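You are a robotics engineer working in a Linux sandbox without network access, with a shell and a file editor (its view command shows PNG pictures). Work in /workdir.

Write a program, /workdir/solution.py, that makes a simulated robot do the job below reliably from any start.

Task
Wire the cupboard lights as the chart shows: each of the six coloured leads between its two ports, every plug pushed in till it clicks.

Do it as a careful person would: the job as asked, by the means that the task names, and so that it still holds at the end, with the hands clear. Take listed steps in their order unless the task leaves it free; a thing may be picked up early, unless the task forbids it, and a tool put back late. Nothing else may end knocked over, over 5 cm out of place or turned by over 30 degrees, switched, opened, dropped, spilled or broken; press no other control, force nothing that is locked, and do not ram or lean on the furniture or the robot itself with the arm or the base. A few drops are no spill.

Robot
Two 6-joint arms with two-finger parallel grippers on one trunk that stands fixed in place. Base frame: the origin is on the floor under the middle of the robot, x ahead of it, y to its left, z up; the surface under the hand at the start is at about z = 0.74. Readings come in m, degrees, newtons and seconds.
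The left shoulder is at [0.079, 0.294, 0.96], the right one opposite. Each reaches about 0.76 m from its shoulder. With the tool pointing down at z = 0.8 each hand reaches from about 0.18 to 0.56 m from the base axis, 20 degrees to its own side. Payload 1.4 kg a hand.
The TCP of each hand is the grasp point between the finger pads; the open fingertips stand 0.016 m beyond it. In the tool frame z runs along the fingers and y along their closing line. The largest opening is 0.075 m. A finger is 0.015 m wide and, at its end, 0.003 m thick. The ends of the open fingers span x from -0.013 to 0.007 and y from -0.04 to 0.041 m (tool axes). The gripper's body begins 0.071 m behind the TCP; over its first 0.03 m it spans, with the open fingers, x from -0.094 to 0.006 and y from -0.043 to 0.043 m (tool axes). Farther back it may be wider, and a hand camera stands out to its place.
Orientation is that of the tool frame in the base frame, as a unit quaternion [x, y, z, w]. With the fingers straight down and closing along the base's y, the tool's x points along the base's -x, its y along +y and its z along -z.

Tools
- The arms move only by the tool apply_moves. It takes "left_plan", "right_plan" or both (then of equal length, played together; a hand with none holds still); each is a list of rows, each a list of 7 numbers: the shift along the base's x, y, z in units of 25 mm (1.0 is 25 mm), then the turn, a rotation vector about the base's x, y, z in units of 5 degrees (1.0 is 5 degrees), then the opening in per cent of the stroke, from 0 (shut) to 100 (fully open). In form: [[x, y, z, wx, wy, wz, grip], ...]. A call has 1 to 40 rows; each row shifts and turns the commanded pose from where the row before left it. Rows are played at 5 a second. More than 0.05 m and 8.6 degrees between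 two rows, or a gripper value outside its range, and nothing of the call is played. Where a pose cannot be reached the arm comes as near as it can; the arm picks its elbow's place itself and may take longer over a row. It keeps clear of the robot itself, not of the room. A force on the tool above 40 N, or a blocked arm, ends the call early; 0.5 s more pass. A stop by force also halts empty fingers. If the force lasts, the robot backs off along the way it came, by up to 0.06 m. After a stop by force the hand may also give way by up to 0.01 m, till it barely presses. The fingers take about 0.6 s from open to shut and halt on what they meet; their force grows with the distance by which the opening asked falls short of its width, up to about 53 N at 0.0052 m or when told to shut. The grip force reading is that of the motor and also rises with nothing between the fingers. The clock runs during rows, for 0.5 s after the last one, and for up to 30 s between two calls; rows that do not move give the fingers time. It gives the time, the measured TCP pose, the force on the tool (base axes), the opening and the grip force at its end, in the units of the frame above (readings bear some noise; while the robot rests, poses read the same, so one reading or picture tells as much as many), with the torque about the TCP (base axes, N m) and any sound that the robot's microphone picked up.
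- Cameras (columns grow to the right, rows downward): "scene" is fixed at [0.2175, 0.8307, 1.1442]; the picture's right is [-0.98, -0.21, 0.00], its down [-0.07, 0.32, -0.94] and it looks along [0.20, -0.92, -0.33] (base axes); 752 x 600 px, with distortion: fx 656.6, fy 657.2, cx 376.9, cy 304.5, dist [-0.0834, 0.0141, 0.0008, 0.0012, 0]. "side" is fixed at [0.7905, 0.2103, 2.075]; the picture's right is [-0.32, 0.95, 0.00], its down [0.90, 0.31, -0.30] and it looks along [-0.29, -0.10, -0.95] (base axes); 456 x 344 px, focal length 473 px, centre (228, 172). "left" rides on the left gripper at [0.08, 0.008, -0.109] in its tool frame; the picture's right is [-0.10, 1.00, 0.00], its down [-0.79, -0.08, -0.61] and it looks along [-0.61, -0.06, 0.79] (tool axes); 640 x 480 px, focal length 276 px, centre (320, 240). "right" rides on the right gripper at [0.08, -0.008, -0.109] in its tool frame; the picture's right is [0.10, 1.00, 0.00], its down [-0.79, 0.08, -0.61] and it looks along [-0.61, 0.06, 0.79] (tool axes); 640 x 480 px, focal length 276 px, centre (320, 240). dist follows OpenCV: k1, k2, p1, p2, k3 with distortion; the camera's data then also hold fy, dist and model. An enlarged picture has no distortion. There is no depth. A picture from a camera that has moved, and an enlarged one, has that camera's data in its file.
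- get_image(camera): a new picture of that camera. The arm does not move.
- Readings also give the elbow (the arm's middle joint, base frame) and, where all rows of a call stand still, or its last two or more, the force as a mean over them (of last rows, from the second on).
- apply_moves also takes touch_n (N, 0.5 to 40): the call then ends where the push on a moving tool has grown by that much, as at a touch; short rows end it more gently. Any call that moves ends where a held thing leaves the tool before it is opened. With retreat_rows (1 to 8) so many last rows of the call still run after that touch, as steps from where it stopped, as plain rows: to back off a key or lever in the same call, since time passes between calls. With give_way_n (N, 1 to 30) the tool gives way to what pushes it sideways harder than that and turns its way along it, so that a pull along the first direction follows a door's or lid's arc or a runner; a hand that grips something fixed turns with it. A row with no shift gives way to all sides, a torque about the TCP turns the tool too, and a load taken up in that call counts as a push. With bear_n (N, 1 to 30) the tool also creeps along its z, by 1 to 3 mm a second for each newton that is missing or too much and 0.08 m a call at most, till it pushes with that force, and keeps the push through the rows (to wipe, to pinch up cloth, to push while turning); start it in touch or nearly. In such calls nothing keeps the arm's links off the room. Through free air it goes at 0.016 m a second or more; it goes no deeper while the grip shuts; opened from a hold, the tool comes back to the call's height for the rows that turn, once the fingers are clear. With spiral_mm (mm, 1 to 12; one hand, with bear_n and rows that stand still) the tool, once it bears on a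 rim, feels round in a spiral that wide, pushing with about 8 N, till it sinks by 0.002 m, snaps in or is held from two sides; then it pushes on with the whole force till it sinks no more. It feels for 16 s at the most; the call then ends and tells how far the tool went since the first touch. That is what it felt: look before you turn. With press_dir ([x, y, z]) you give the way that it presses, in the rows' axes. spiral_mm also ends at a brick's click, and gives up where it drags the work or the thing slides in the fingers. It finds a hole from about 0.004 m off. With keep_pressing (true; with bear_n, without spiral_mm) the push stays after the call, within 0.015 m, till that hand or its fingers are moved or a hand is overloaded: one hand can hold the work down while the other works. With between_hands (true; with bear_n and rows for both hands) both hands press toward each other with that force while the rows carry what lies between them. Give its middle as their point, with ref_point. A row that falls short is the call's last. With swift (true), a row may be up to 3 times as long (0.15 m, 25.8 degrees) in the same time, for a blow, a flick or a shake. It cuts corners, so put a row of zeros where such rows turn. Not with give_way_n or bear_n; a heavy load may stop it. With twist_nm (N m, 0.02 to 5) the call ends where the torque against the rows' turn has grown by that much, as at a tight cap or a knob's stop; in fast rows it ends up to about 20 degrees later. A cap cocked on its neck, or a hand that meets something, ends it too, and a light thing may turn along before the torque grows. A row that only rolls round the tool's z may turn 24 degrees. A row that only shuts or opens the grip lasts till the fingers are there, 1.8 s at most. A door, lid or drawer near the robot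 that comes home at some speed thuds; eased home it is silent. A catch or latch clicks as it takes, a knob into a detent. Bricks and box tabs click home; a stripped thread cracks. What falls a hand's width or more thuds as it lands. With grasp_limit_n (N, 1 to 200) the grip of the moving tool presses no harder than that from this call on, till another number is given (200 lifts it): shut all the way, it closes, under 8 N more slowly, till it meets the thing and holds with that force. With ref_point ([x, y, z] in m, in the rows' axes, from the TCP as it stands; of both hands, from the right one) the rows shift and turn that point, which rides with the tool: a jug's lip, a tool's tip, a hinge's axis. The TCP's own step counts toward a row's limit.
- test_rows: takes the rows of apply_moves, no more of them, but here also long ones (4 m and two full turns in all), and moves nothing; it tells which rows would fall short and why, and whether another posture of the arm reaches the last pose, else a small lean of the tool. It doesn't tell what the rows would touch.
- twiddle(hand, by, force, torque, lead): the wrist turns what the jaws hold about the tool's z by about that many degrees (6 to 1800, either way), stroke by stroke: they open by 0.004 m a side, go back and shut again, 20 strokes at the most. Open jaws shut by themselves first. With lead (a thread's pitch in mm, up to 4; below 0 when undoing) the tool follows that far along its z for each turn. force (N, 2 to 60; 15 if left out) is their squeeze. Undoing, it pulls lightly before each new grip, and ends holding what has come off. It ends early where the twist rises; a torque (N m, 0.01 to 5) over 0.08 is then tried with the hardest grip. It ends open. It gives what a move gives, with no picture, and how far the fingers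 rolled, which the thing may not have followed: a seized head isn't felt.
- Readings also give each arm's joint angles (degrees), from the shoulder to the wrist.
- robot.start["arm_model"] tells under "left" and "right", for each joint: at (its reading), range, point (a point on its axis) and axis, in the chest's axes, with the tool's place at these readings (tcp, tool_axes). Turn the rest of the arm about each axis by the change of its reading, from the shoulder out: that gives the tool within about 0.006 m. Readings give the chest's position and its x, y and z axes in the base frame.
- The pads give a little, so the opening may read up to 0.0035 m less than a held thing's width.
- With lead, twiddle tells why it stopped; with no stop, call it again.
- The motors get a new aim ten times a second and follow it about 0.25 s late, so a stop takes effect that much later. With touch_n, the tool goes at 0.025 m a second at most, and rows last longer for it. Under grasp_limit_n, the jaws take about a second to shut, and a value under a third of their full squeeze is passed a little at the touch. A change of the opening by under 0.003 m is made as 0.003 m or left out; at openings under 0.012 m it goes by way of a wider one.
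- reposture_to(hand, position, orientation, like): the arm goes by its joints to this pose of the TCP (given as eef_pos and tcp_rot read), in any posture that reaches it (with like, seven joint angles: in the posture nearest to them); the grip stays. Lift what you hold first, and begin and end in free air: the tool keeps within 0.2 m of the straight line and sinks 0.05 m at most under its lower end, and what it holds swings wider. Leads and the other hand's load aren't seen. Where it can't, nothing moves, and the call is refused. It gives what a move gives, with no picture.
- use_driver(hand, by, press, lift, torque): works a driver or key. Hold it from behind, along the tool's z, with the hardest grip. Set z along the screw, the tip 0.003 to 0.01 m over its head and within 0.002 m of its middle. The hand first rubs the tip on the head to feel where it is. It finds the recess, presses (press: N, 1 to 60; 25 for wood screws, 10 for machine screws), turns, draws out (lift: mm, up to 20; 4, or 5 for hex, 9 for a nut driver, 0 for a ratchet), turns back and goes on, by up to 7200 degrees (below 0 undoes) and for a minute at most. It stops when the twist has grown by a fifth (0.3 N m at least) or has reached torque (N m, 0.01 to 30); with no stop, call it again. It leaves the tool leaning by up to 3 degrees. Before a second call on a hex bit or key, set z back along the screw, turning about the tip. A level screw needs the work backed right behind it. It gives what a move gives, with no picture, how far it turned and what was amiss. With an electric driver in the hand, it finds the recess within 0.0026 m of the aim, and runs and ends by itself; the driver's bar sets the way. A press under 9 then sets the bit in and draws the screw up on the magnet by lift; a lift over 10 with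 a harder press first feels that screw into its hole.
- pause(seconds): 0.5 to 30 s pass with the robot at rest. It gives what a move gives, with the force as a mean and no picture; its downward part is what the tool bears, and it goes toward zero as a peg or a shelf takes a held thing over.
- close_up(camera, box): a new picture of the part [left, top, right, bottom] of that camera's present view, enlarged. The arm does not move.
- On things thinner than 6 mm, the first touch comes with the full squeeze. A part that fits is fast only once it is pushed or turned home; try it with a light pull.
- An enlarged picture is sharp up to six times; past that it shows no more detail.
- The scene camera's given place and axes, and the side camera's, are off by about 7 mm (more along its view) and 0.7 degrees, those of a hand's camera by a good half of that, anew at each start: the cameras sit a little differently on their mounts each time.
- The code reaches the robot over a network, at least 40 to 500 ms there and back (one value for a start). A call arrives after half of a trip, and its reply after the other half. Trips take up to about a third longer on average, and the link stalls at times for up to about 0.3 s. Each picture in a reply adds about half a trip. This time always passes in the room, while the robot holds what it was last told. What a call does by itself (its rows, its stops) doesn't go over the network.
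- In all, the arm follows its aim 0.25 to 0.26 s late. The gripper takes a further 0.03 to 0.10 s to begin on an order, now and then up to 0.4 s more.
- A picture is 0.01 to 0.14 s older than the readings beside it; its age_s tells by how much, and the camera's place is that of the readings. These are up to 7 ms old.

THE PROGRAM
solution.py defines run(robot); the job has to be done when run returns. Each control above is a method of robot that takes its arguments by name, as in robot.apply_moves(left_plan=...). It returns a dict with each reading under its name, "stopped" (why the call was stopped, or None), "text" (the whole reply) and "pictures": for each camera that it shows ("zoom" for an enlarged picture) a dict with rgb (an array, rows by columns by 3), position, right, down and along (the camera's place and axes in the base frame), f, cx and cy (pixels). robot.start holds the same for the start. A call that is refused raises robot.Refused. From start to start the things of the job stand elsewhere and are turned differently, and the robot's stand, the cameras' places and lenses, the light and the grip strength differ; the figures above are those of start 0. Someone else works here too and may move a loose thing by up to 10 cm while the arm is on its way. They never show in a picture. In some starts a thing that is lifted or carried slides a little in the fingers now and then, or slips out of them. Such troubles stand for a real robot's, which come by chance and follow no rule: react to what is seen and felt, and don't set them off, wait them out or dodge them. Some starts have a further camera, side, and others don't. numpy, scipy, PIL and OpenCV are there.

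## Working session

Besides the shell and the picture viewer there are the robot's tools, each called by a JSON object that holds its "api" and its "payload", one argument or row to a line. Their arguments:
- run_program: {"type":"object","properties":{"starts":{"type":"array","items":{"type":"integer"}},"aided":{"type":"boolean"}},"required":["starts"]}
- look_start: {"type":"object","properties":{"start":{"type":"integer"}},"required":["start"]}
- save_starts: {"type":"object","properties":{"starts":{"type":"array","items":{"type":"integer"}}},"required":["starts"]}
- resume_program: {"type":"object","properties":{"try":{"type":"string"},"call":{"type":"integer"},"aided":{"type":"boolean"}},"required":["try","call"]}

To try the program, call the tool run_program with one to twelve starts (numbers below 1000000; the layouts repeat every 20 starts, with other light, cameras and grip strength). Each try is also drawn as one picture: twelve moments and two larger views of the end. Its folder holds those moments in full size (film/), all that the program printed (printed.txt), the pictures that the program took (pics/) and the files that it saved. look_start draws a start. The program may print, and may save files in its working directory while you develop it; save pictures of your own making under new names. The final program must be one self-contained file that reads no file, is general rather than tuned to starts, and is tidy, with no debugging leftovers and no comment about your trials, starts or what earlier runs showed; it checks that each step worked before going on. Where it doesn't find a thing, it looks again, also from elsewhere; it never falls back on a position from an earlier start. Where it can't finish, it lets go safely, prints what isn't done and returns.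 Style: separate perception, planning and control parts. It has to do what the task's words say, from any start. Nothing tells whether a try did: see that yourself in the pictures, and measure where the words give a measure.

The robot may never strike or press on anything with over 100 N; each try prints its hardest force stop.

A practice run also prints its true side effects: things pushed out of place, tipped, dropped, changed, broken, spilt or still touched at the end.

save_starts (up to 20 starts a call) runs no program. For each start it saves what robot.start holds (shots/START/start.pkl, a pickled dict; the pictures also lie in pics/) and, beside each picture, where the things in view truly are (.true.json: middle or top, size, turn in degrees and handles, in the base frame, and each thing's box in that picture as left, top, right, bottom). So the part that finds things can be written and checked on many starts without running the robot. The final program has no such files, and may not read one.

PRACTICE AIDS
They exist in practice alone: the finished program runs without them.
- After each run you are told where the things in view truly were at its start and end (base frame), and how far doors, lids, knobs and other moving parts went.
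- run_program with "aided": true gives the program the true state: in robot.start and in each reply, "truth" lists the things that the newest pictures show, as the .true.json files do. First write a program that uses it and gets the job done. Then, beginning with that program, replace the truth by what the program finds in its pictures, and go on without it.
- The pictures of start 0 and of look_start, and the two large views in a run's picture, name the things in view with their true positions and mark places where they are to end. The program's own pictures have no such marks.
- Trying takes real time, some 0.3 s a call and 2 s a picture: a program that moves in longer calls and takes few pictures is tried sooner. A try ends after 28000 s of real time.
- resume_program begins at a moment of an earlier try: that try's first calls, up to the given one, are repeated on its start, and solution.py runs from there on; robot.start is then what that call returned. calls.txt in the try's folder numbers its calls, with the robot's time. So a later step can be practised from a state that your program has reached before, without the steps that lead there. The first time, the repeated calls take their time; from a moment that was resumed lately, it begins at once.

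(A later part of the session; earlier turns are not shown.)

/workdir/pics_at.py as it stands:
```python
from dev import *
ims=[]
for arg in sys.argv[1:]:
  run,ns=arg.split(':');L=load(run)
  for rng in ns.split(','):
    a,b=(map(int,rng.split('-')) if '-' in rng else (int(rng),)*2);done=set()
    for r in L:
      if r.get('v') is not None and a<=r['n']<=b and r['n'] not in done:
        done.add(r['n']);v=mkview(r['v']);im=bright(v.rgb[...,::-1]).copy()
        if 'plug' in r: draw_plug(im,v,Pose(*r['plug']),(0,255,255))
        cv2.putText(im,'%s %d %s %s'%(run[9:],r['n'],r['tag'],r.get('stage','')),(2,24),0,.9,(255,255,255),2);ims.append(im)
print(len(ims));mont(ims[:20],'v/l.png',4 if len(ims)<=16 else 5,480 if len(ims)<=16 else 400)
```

{"api": "run_program", "payload": {
  "starts": [316,319,312,302,307,300]
}}

```text
start 316: the program ran to its end; ended at 957 s after 440 calls; force stops 0; side effects: none; picture: runs/023_start316/film.png
truly, at the start (base frame, m): red lead middle [0.35, 0.264, 0.743]; red plug middle [0.462, 0.241, 0.746], turned -117.0 degrees; red plug middle [0.434, 0.188, 0.746], turned -117.0 degrees; black lead middle [0.343, 0.06, 0.744]; black plug middle [0.439, 0.125, 0.746], turned -66.0 degrees; black plug middle [0.453, 0.082, 0.746], turned -64.0 degrees; blue lead middle [0.348, -0.009, 0.744]; blue plug middle [0.456, -0.016, 0.746], turned -110.0 degrees; blue plug middle [0.455, -0.048, 0.746], turned -98.0 degrees; yellow lead middle [0.322, -0.197, 0.743]; yellow plug middle [0.408, -0.123, 0.746], turned -65.0 degrees; yellow plug middle [0.434, -0.177, 0.746], turned -65.0 degrees; green lead middle [0.358, -0.314, 0.743]; green plug middle [0.456, -0.255, 0.746], turned -74.0 degrees; green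 plug middle [0.472, -0.313, 0.746], turned -74.0 degrees; purple lead middle [0.243, -0.383, 0.741]
truly, at the end (base frame, m): red lead middle [0.419, 0.097, 0.76]; red plug middle [0.526, 0.155, 0.776], turned -90.0 degrees; red plug middle [0.526, 0.035, 0.776], turned -91.0 degrees; black lead middle [0.426, 0.144, 0.76]; black plug middle [0.528, 0.235, 0.776], turned -90.0 degrees; black plug middle [0.528, 0.075, 0.776], turned -90.0 degrees; blue lead middle [0.441, 0.011, 0.761]; blue plug middle [0.526, -0.005, 0.776], turned -90.0 degrees; blue plug middle [0.526, -0.07, 0.776], turned -91.0 degrees; yellow lead middle [0.425, -0.228, 0.765]; yellow plug middle [0.525, -0.15, 0.777], turned -90.0 degrees; yellow plug middle [0.526, -0.326, 0.776], turned -91.0 degrees; green lead middle [0.421, -0.187, 0.758]; green plug middle [0.526, -0.114, 0.776], turned -89.0 degrees; green plug middle [0.526, -0.258, 0.776], turned -90.0 degrees; purple lead middle [0.429, -0.29, 0.759]
All twelve plugs have clicked into their ports.

start 319: the program ran to its end; ended at 1044 s after 533 calls; force stops 0; side effects: none; picture: runs/023_start319/film.png
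truly, at the start (base frame, m): red lead middle [0.328, 0.277, 0.743]; red plug middle [0.43, 0.327, 0.746], turned -79.0 degrees; red plug middle [0.441, 0.268, 0.746], turned -79.0 degrees; black lead middle [0.382, 0.147, 0.743]; black plug middle [0.496, 0.169, 0.746], turned -94.0 degrees; black plug middle [0.492, 0.109, 0.746], turned -94.0 degrees; blue lead middle [0.369, 0.004, 0.744]; blue plug middle [0.486, 0.034, 0.746], turned -87.0 degrees; blue plug middle [0.471, -0.024, 0.746], turned -86.0 degrees; yellow lead middle [0.36, -0.064, 0.744]; yellow plug middle [0.476, -0.072, 0.747], turned -109.0 degrees; yellow plug middle [0.454, -0.121, 0.746], turned -100.0 degrees; green lead middle [0.26, -0.233, 0.742]; green plug middle [0.353, -0.167, 0.746], turned -70.0 degrees; green plug middle [0.373, -0.224, 0.746], turned -70.0 degrees; purple lead middle [0.35, -0.335, 0.743]
truly, at the end (base frame, m): red lead middle [0.419, 0.147, 0.759]; red plug middle [0.526, 0.205, 0.776], turned -90.0 degrees; red plug middle [0.526, 0.085, 0.776], turned -91.0 degrees; black lead middle [0.423, 0.2, 0.759]; black plug middle [0.528, 0.285, 0.776], turned -90.0 degrees; black plug middle [0.528, 0.125, 0.776], turned -90.0 degrees; blue lead middle [0.417, 0.013, 0.758]; blue plug middle [0.526, 0.045, 0.776], turned -90.0 degrees; blue plug middle [0.525, -0.02, 0.775], turned -90.0 degrees; yellow lead middle [0.439, -0.168, 0.761]; yellow plug middle [0.525, -0.1, 0.776], turned -91.0 degrees; yellow plug middle [0.525, -0.276, 0.775], turned -89.0 degrees; green lead middle [0.423, -0.146, 0.759]; green plug middle [0.526, -0.064, 0.776], turned -89.0 degrees; green plug middle [0.526, -0.208, 0.776], turned -90.0 degrees; purple lead middle [0.428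, -0.239, 0.762]
All twelve plugs have clicked into their ports.

start 312: the program ran to its end; ended at 1769 s after 989 calls; force stops 0; side effects: none; picture: runs/023_start312/film.png
truly, at the start (base frame, m): red lead middle [0.364, 0.238, 0.743]; red plug middle [0.461, 0.299, 0.746], turned -73.0 degrees; red plug middle [0.478, 0.241, 0.746], turned -73.0 degrees; black lead middle [0.34, 0.127, 0.744]; black plug middle [0.448, 0.181, 0.746], turned -77.0 degrees; black plug middle [0.45, 0.125, 0.747], turned -74.0 degrees; blue lead middle [0.373, 0.061, 0.744]; blue plug middle [0.477, 0.079, 0.746], turned -101.0 degrees; blue plug middle [0.488, 0.018, 0.746], turned -98.0 degrees; yellow lead middle [0.337, -0.121, 0.743]; yellow plug middle [0.44, -0.074, 0.746], turned -80.0 degrees; yellow plug middle [0.45, -0.133, 0.746], turned -80.0 degrees; green lead middle [0.263, -0.139, 0.744]; green plug middle [0.375, -0.163, 0.746], turned -117.0 degrees; green plug middle [0.345, -0.216, 0.747], turned -118.0 degrees; purple lead middle [0.329, -0.262, 0.743]
truly, at the end (base frame, m): red lead middle [0.424, 0.149, 0.755]; red plug middle [0.526, 0.205, 0.776], turned -90.0 degrees; red plug middle [0.525, 0.085, 0.776], turned -90.0 degrees; black lead middle [0.438, 0.194, 0.759]; black plug middle [0.528, 0.285, 0.776], turned -90.0 degrees; black plug middle [0.528, 0.125, 0.776], turned -55.0 degrees; blue lead middle [0.47, 0.071, 0.757]; blue plug middle [0.525, 0.045, 0.776], turned -91.0 degrees; blue plug middle [0.525, -0.019, 0.776], turned -93.0 degrees; yellow lead middle [0.449, -0.221, 0.765]; yellow plug middle [0.525, -0.101, 0.776], turned -88.0 degrees; yellow plug middle [0.525, -0.276, 0.776], turned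 -90.0 degrees; green lead middle [0.421, -0.136, 0.759]; green plug middle [0.526, -0.064, 0.776], turned -90.0 degrees; green plug middle [0.526, -0.208, 0.776], turned -90.0 degrees; purple lead middle [0.44, -0.266, 0.758]
All twelve plugs have clicked into their ports.

start 302: the program ran to its end; ended at 902 s after 422 calls; force stops 0; side effects: none; picture: runs/023_start302/film.png
truly, at the start (base frame, m): red lead middle [0.257, 0.316, 0.743]; red plug middle [0.371, 0.319, 0.746], turned -104.0 degrees; red plug middle [0.356, 0.261, 0.746], turned -104.0 degrees; black lead middle [0.304, 0.141, 0.743]; black plug middle [0.419, 0.156, 0.746], turned -98.0 degrees; black plug middle [0.411, 0.096, 0.746], turned -98.0 degrees; blue lead middle [0.297, 0.038, 0.743]; blue plug middle [0.411, 0.042, 0.746], turned -104.0 degrees; blue plug middle [0.397, -0.016, 0.746], turned -104.0 degrees; yellow lead middle [0.312, -0.115, 0.743]; yellow plug middle [0.414, -0.063, 0.746], turned -78.0 degrees; yellow plug middle [0.426, -0.122, 0.746], turned -78.0 degrees; green lead middle [0.241, -0.234, 0.743]; green plug middle [0.334, -0.168, 0.746], turned -70.0 degrees; green plug middle [0.355, -0.224, 0.746], turned -70.0 degrees; purple lead middle [0.283, -0.364, 0.743]
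truly, at the end (base frame, m): red lead middle [0.397, 0.118, 0.769]; red plug middle [0.476, 0.205, 0.776], turned -89.0 degrees; red plug middle [0.475, 0.085, 0.777], turned -152.0 degrees; black lead middle [0.372, 0.205, 0.759]; black plug middle [0.477, 0.285, 0.776], turned -90.0 degrees; black plug middle [0.478, 0.125, 0.776], turned -90.0 degrees; blue lead middle [0.367, 0.011, 0.759]; blue plug middle [0.476, 0.045, 0.776], turned -90.0 degrees; blue plug middle [0.475, -0.02, 0.776], turned -90.0 degrees; yellow lead middle [0.377, -0.173, 0.761]; yellow plug middle [0.476, -0.1, 0.776], turned -91.0 degrees; yellow plug middle [0.476, -0.275, 0.776], turned -92.0 degrees; green lead middle [0.371, -0.144, 0.759]; green plug middle [0.475, -0.065, 0.776], turned -88.0 degrees; green plug middle [0.476, -0.208, 0.776], turned -90.0 degrees; purple lead middle [0.378, -0.239, 0.762]
All twelve plugs have clicked into their ports.

start 307: the program ran to its end; ended at 972 s after 446 calls; force stops 0; side effects: none; picture: runs/023_start307/film.png
truly, at the start (base frame, m): red lead middle [0.323, 0.313, 0.743]; red plug middle [0.435, 0.294, 0.746], turned -115.0 degrees; red plug middle [0.41, 0.239, 0.746], turned -115.0 degrees; black lead middle [0.303, 0.158, 0.743]; black plug middle [0.418, 0.171, 0.746], turned -99.0 degrees; black plug middle [0.409, 0.112, 0.746], turned -99.0 degrees; blue lead middle [0.289, 0.007, 0.743]; blue plug middle [0.395, 0.05, 0.746], turned -83.0 degrees; blue plug middle [0.401, -0.009, 0.746], turned -83.0 degrees; yellow lead middle [0.308, -0.14, 0.746]; yellow plug middle [0.396, -0.074, 0.746], turned -63.0 degrees; yellow plug middle [0.424, -0.127, 0.746], turned -62.0 degrees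; green lead middle [0.243, -0.158, 0.743]; green plug middle [0.356, -0.172, 0.746], turned -113.0 degrees; green plug middle [0.333, -0.228, 0.746], turned -113.0 degrees; purple lead middle [0.301, -0.258, 0.743]
truly, at the end (base frame, m): red lead middle [0.369, 0.148, 0.758]; red plug middle [0.476, 0.205, 0.776], turned -90.0 degrees; red plug middle [0.476, 0.085, 0.776], turned -91.0 degrees; black lead middle [0.373, 0.202, 0.76]; black plug middle [0.478, 0.285, 0.776], turned -90.0 degrees; black plug middle [0.478, 0.125, 0.776], turned -91.0 degrees; blue lead middle [0.368, 0.011, 0.759]; blue plug middle [0.476, 0.045, 0.776], turned -90.0 degrees; blue plug middle [0.476, -0.02, 0.776], turned -90.0 degrees; yellow lead middle [0.379, -0.168, 0.761]; yellow plug middle [0.476, -0.1, 0.776], turned -91.0 degrees; yellow plug middle [0.476, -0.276, 0.776], turned -91.0 degrees; green lead middle [0.371, -0.143, 0.759]; green plug middle [0.475, -0.065, 0.776], turned -88.0 degrees; green plug middle [0.476, -0.208, 0.776], turned -90.0 degrees; purple lead middle [0.379, -0.242, 0.762]
All twelve plugs have clicked into their ports.

start 300: the program ran to its end; ended at 1257 s after 516 calls; force stops 0; side effects: none; picture: runs/023_start300/film.png
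truly, at the start (base frame, m): red lead middle [0.323, 0.278, 0.743]; red plug middle [0.424, 0.331, 0.746], turned -77.0 degrees; red plug middle [0.437, 0.273, 0.746], turned -77.0 degrees; black lead middle [0.36, 0.193, 0.744]; black plug middle [0.471, 0.224, 0.746], turned -88.0 degrees; black plug middle [0.473, 0.164, 0.747], turned -93.0 degrees; blue lead middle [0.35, 0.129, 0.744]; blue plug middle [0.46, 0.086, 0.746], turned -121.0 degrees; blue plug middle [0.42, 0.047, 0.746], turned -123.0 degrees; yellow lead middle [0.328, -0.052, 0.743]; yellow plug middle [0.437, -0.021, 0.746], turned -89.0 degrees; yellow plug middle [0.438, -0.081, 0.746], turned -89.0 degrees; green lead middle [0.263, -0.192, 0.744]; green plug middle [0.349, -0.117, 0.746], turned -64.0 degrees; green plug middle [0.375, -0.172, 0.747], turned -66.0 degrees; purple lead middle [0.298, -0.241, 0.743]
truly, at the end (base frame, m): red lead middle [0.42, 0.207, 0.759]; red plug middle [0.526, 0.255, 0.776], turned -90.0 degrees; red plug middle [0.524, 0.135, 0.776], turned -91.0 degrees; black lead middle [0.427, 0.237, 0.76]; black plug middle [0.528, 0.335, 0.776], turned -89.0 degrees; black plug middle [0.528, 0.175, 0.776], turned -89.0 degrees; blue lead middle [0.418, 0.06, 0.76]; blue plug middle [0.525, 0.095, 0.777], turned -90.0 degrees; blue plug middle [0.526, 0.03, 0.776], turned -90.0 degrees; yellow lead middle [0.425, -0.127, 0.761]; yellow plug middle [0.526, -0.05, 0.776], turned -90.0 degrees; yellow plug middle [0.526, -0.226, 0.776], turned -91.0 degrees; green lead middle [0.424, -0.101, 0.759]; green plug middle [0.526, -0.014, 0.776], turned -89.0 degrees; green plug middle [0.526, -0.158, 0.776], turned -90.0 degrees; purple lead middle [0.428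, -0.19, 0.763]
All twelve plugs have clicked into their ports.
```

```bash
cd /workdir; for r in runs/023_*; do echo -n "$(grep -c DRAG $r/log.txt) "; done; echo; grep -h "NOTE cord" runs/023_*/log.txt | awk '{printf "%s ",$4}'; echo; python summ.py 023_start312 | sed -E 's/ \|f[^m]*m\[/ m[/g; s/ open 14.6//; s/<gap[^>]*>//' | cut -c1-175;  python summ.py 023_start300 023_start319| grep -E "==|!!|\*|ANEW|CHECK|pull|regain|BYCORD" | cut -c1-160
```

```text
6 3 2 28 3 4 
-9.0 -9.0 -2.0 0.5 -1.5 0.5 0.0 2.0 0.0 0.0 -1.5 3.0 -1.5 0.0 -1.5 1.5 -1.5 -1.0 0.0 1.0 0.0 1.5 2.0 0.5 2.5 1.5 0.0 1.0 0.0 1.0 2.0 0.5 0.0 2.5 0.5 1.5 3.0 -2.5 1.5 -0.5 
== 023_start312
[21] CAL finger seat [-6.2 2.9 -0.4] hand [0.5 -0.3 -4.7] board [0.5506 0.2859 0.739 -0.0055] offs [0. -0. 0.4 -2.5 0.9 6.6]
[48] CAL finger seat [2.3 0.5 -7.] hand [0.8 -1.3 -3.7] board [0.5525 0.2881 0.7381 0.0003] offs [0. -0.1 0.4 -3.4 0.4 -4.1]
[59] right yellow -88,-418,9 cost 0.44 z0.4 ->10 m[3.6 -1.1 0.9] 5.1 5.8 6.6 7.1 10.5 OK28
[87] right yellow -92,-362,53 along -11 open 26 cost 0.30 z1.2 ->7 m[5.3 -1.5 0.9] 6.6 9.1 OK16
[114] right blue -51,-268,-8 cost 0.51 z1.2 ->5 m[4.8 -1.2 0.8] 4.7 5.5 6.4 9.3 OK24
[141] left blue -55,-203,-8 cost 0.55 z1.1 ->4 m[4.3 0. 0.9] 4.5 5.1 8.7 OK20
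[167] left red -61,-44,16 cost 0.08 z0.6 ->3 m[4.1 -0.2 1.] 4.4 5.4 9. OK20
[192] left red -76,9,47 cost 0.12 z0.6 ->1 m[4.2 -0.1 1.1] 6.1 7.7 10.8 OK20
[220] left black -93,-107,27 cost 0.37 z0.2 ->0 m[5.1 -1.4 2.] 9.1 12.5 14.2 OK20 <cord -1.5>
[248] DRAG left black -29,-220,-16 cost 5.57 at [-71.1 -209.9 2.4] yaw -16 to [-148.3 -145.2 2.3] yaw -0 z1.4 gap0.0022  <cord 3.0>
[266] DRAG left black -104,-210,-27 cost 2.41 at [-174.1 -179.5 2.4] yaw -66 to [-182.7 -156.4 2.4] yaw -39 z1.6 gap0.0055  <cord -1.5>
[282] DRAG left black -96,-198,-27 cost 2.90 at [-180. -126.1 2.4] yaw -72 to [-211.9 -82.1 2.3] yaw -45 z1.5 gap0.002  <cord 0.0>
[299] DRAG left black -122,-179,-20 cost 2.16 at [-166.9 -152. 2.4] yaw -59 to [-156.6 -139.4 2.4] yaw -39 z1.1 gap0.002  <cord -1.5>
[313] DRAG left black -112,-168,-20 cost 1.99 at [-159. -143. 2.4] yaw -50 to [-156.8 -129.3 2.4] yaw -30 z1. gap0.0022 
[327] DRAG left black -109,-165,-19 cost 1.47 at [-101.6 -169.9 2.9] yaw -18 open 23.7 to [-97. -120.2 2.9] yaw -0 z0.1 
[341] right purple -104,-491,2 cost 0.36 z0. ->8 m[5. -1.5 1.3] 6. 6.9 10.7 OK20
[367] right purple -82,-558,-38 cost 3.78 z0.4 ->11 m[0.6 7.5 0.1] -1. -0.6 m[0.8 7.4 0.2] -0.8 -1. m[1.1 9.1 2.2] -0.1 0. 
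   !! [420] SETBACK purple the purple plug does not go into SPOT C
[420] ANEW purple 11
[422] CHECK [11] ({11}, set()) <cord 1.5>
[429] DRAG right purple -22,-581,-16 cost 2.20 at [-122.9 -569.2 2.4] yaw 2 to [-205.3 -644.1 2.5] yaw 18 z0.6 gap0.0015 
[443] right purple -105,-608,-21 cost 0.03 z0.1 ->11 m[5. -1.3 1.2] 6.6 10.3 OK16 <cord -1.5>
[471] DRAG right green -169,-474,-22 cost 1.82 at [-209.8 -458.8 2.4] yaw -22 to [-178.7 -429. 2.4] yaw -0 z1.4 gap0.0022 
[488] right green -135,-427,-7 cost 0.37 z0.6 ->6 m[8.3 -2.4 1.] 11.6 OK12 <cord -1.0>
[514] DRAG right green -153,-504,-65 cost 1.81 at [-167.6 -473.2 2.4] yaw -65 to [-177.3 -438.8 2.4] yaw -35 z2.5 gap0.0015 
[528] right green -158,-473,-67 cost 0.05 z1.5 ->9 m[5.2 -1.3 0.9] 7. 7.9 11.7 OK20
[555] left black -100,-155,-6 cost 0.44 <dip 3> z-0.8 gap0.0158 
   !! [565] SETBACK black the fingers do not hold the black plug by its body
[568] left black -100,-155,-7 along -6 open 26 cost 0.36 z-0.3 gap0.0165 
   !! [579] SETBACK black the fingers do not hold the black plug by its body
 <cord 0.0>
[584] DRAG left black -108,-169,-22 cost 2.28 at [-171.9 -133. 2.4] yaw -52 to [-177.4 -114.7 2.3] yaw -30 z0.7 gap0.0015 
[598] left black -121,-176,-42 along -9 open 21 cost 0.53 <dip -18> z2.7 ->2 m[16.8 0.5 4.3] 17.9 18.1 18.7 18.9 19.4 20.8 m[11. -0.3 3.7] 10.2 10.2 10.4 10.4 9.9 10. m[11.5 -
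   !! [662] SETBACK black the black plug does not go into DIMMER SENSOR
[662] ANEW black 2
[664] CHECK [2] ({2}, set()) <cord 1.0>
[669] DRAG left black -111,-189,-50 cost 2.24 at [-157.3 -132. 2.4] yaw -62 to [-143.7 -133.4 2.4] yaw -32 z1. gap0.0013 
[685] DRAG left black -115,-193,-69 cost 1.99 at [-118.2 -192.5 7.9] yaw -66 open 23.7 to [-83. -163.4 7.9] yaw -0 z2.2  <cord 0.0>
[701] DRAG left black -87,-166,-18 cost 2.41 at [-164.2 -124.2 2.4] yaw -48 to [-191.1 -104.7 2.4] yaw -30 z0.7 gap0.0018  <cord 1.5>
[718] DRAG left black -100,-165,-21 cost 2.18 at [-147.9 -141.1 2.4] yaw -36 to [-158.4 -116.6 2.4] yaw -15 z0.5 gap0.0035  <cord 2.0>
[734] DRAG left black -91,-164,-29 cost 2.20 at [-144.3 -133.8 2.4] yaw -47 to [-166.8 -120.6 2.3] yaw -18 z1.1 gap0.0022  <cord 0.5>
[750] DRAG left black -97,-164,-25 cost 2.19 at [-164.2 -115.9 2.4] yaw -46 to [-171.1 -118.6 2.4] yaw -21 z0.8 gap0.0018  <cord 2.5>
[768] DRAG left black -97,-163,-26 cost 2.21 at [-149.7 -129.7 2.4] yaw -41 to [-168.1 -113.9 2.4] yaw -15 z0.7 gap0.0015  <cord 1.5>
[784] DRAG left black -97,-164,-29 cost 2.27 at [-155.8 -122.4 2.4] yaw -50 to [-177.4 -112.5 2.4] yaw -21 z0.6 gap0.0018  <cord 0.0>
[800] DRAG left black -98,-163,-22 cost 2.84 at [-187.2 -95.3 2.4] yaw -37 to [-198.1 -103.7 2.2] yaw -15 z0.5 gap0.0018  <cord 1.0>
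[817] DRAG left black -99,-165,-26 cost 2.78 at [-181.4 -103.4 2.4] yaw -44 to [-206. -101.5 2.4] yaw -18 z0.9 gap0.0015  <cord 0.0>
[832] DRAG left black -101,-165,-20 cost 2.74 at [-183.6 -105.4 2.4] yaw -44 to [-203.1 -92.9 2.4] yaw -24 z0.7 gap0.002  <cord 1.0>
[847] DRAG left black -98,-164,-19 cost 2.18 at [-164.8 -117.2 2.4] yaw -49 to [-168.4 -111.6 2.2] yaw -30 z0.6 gap0.0015  <cord 2.0>
[865] DRAG left black -94,-164,-25 cost 2.22 at [-146.9 -129.8 2.4] yaw -40 to [-167.6 -111.7 2.4] yaw -15 z0.8 gap0.0015  <cord 0.5>
[880] DRAG left black -95,-165,-28 cost 2.26 at [-154. -122.1 2.4] yaw -46 to [-162.1 -110.3 2.4] yaw -18 z0.6 gap0.0011  <cord 0.0>
[895] DRAG left black -91,-164,-28 cost 2.08 at [-142.9 -128. 2.4] yaw -37 to [-137.5 -126.6 2.4] yaw -9 z0.7 gap0.002  <cord 2.5>
[912] DRAG left black -87,-164,-36 cost 2.19 at [-137. -126.8 2.4] yaw -36 to [-152.6 -114.5 2.3] yaw -6 z0.5 gap0.0018  <cord 0.5>
[927] DRAG left black -89,-163,-31 cost 2.34 at [-155.8 -113.1 2.4] yaw -43 to [-172.5 -108.5 2.4] yaw -13 z0.7 gap0.0018  <cord 1.5>
[941] DRAG left black -93,-163,-27 cost 2.13 at [-151.1 -118.9 2.4] yaw -39 to [-146.9 -121.9 2.3] yaw -12 z0.7 gap0.0015 
[956] left black -87,-163,-34 along -6 open 21 cost 3.59 <dip 19> z0.6 ->2 m[4.9 0.5 1.3] 7.2 8.5 12. OK20
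[989] END cpu 86 time 1769.1
== 023_start300
[194] DRAG left blue -15,-195,-39 cost 5.13 at [-79.3 -161. 2.4] yaw -24 open 14.6 to [-178. -233.5 2.3] yaw 6 z0.1 gap0.0032 *STOP 
   !! [205] SETBACK blue stopped in row 8 (left hand): the force on the tool changed by as much as was asked; the commanded pose now lie
 <regain 6.7 True> <cord -9.0>
[232] DRAG left blue -23,-156,-26 cost 2.13 BYCORD at [-71.2 -146.4 2.4] yaw 12 open 14.6 to [-157.6 -206.2 2.4] yaw 38 z2.8 gap0.0 
   !! [242] SETBACK blue the fingers have missed the blue lead
   !! [403] SETBACK green the fingers have missed the green lead
[408] DRAG right green -88,-542,-42 cost 2.42 at [-190. -442.3 2.4] yaw -42 open 14.6 to [-227.9 -415.3 2.5] yaw -12 z2.4 gap0.0016 <gap 0.0016> <regain 31.3 Tr
== 023_start319
   !! [405] SETBACK green the green plug does not go into SPOT A
[405] ANEW green 9
[407] CHECK [9] ({9}, set())
[410] right green -55,-535,-33 along -11 open 21 cost 0.51 z2.9 ->9 <regain 29.1 True> 
   !! [426] SETBACK green something holds the green lead back
[426] ANEW green 9
[428] CHECK [9] ({9}, set()) <cord -0.5>
```

```bash
cd /workdir && python pics_at.py 023_start312:244-246,264,325,337-339,555-557,598-612,683,699,732,830,954-958
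```

```text
17
```

View /workdir/v/l.png

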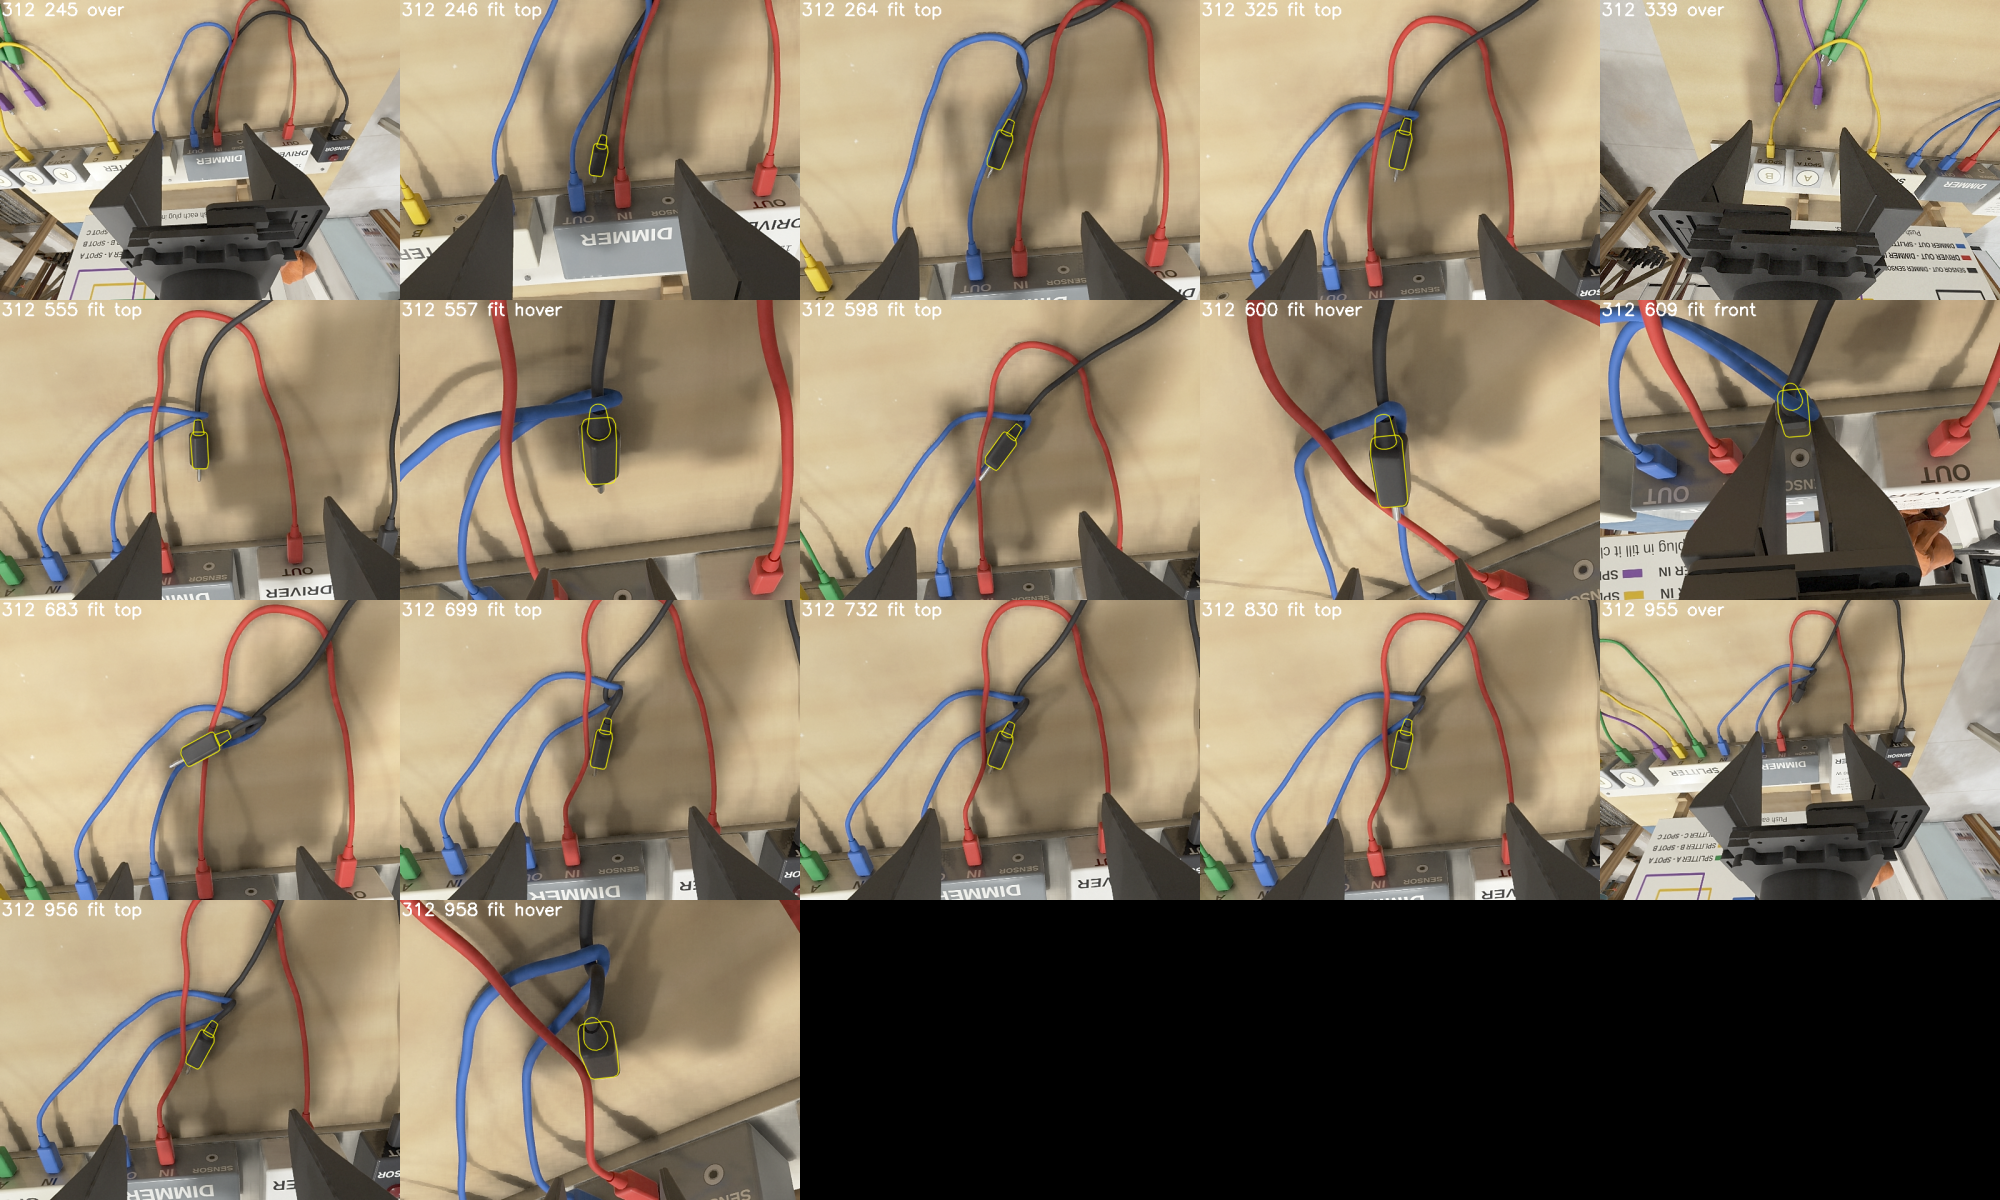

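```bash
cd /workdir && ls && wc -l src/*.py && cat build.sh && grep -n "MOST_SETBACKS" src/*.py
```

```text
__pycache__
an1.py
an2.py
an3.py
an8.py
an9.py
ba.py
build.sh
dev.py
dev_tail.py
exp_common.py
fits.py
geo.py
geo2.py
kin.py
lib0.py
lost.py
mont.py
overs.py
pics
pics_at.py
plot.py
runs
shots
solution.py
src
src_old_0030
src_old_0130
src_old_0350
src_old_0440
src_old_0820
src_old_2243
start0
summ.py
t_back.py
t_bl.py
t_bl2.py
t_bl3.py
t_black.py
t_black2.py
t_block.py
t_cal.py
t_cal2.py
t_calls.py
t_clut.py
t_cord.py
t_depth.py
t_dims.py
t_dip.py
t_dip2.py
t_dip3.py
t_dip4.py
t_dip5.py
t_dip6.py
t_f3.py
t_flip.py
t_follow.py
t_follow2.py
t_grey.py
t_h.py
t_hand.py
t_hang.py
t_hold.py
t_id.py
t_id2.py
t_lat.py
t_model.py
t_order.py
t_plan.py
t_plug.py
t_rate.py
t_stale.py
t_tilt.py
t_var.py
tail_exp.py
v
   56 src/00_head.py
  157 src/10_geometry.py
  112 src/20_ports.py
  368 src/30_plugs.py
   40 src/35_fingers.py
  106 src/40_calib.py
  252 src/50_plan.py
  168 src/60_control.py
  268 src/65_skills.py
  230 src/70_job.py
 1757 total
#!/bin/bash
cd /workdir
if [ "$1" = final ]; then cat src/[0-9]*.py > solution.py; else cat src/[0-9]*.py dev_tail.py > solution.py; fi
python -m py_compile solution.py && wc -l solution.py
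src/70_job.py:7:    MOST_SETBACKS = 36      # for each lead
src/70_job.py:192:            if self.setbacks[colour] >= self.MOST_SETBACKS:
```

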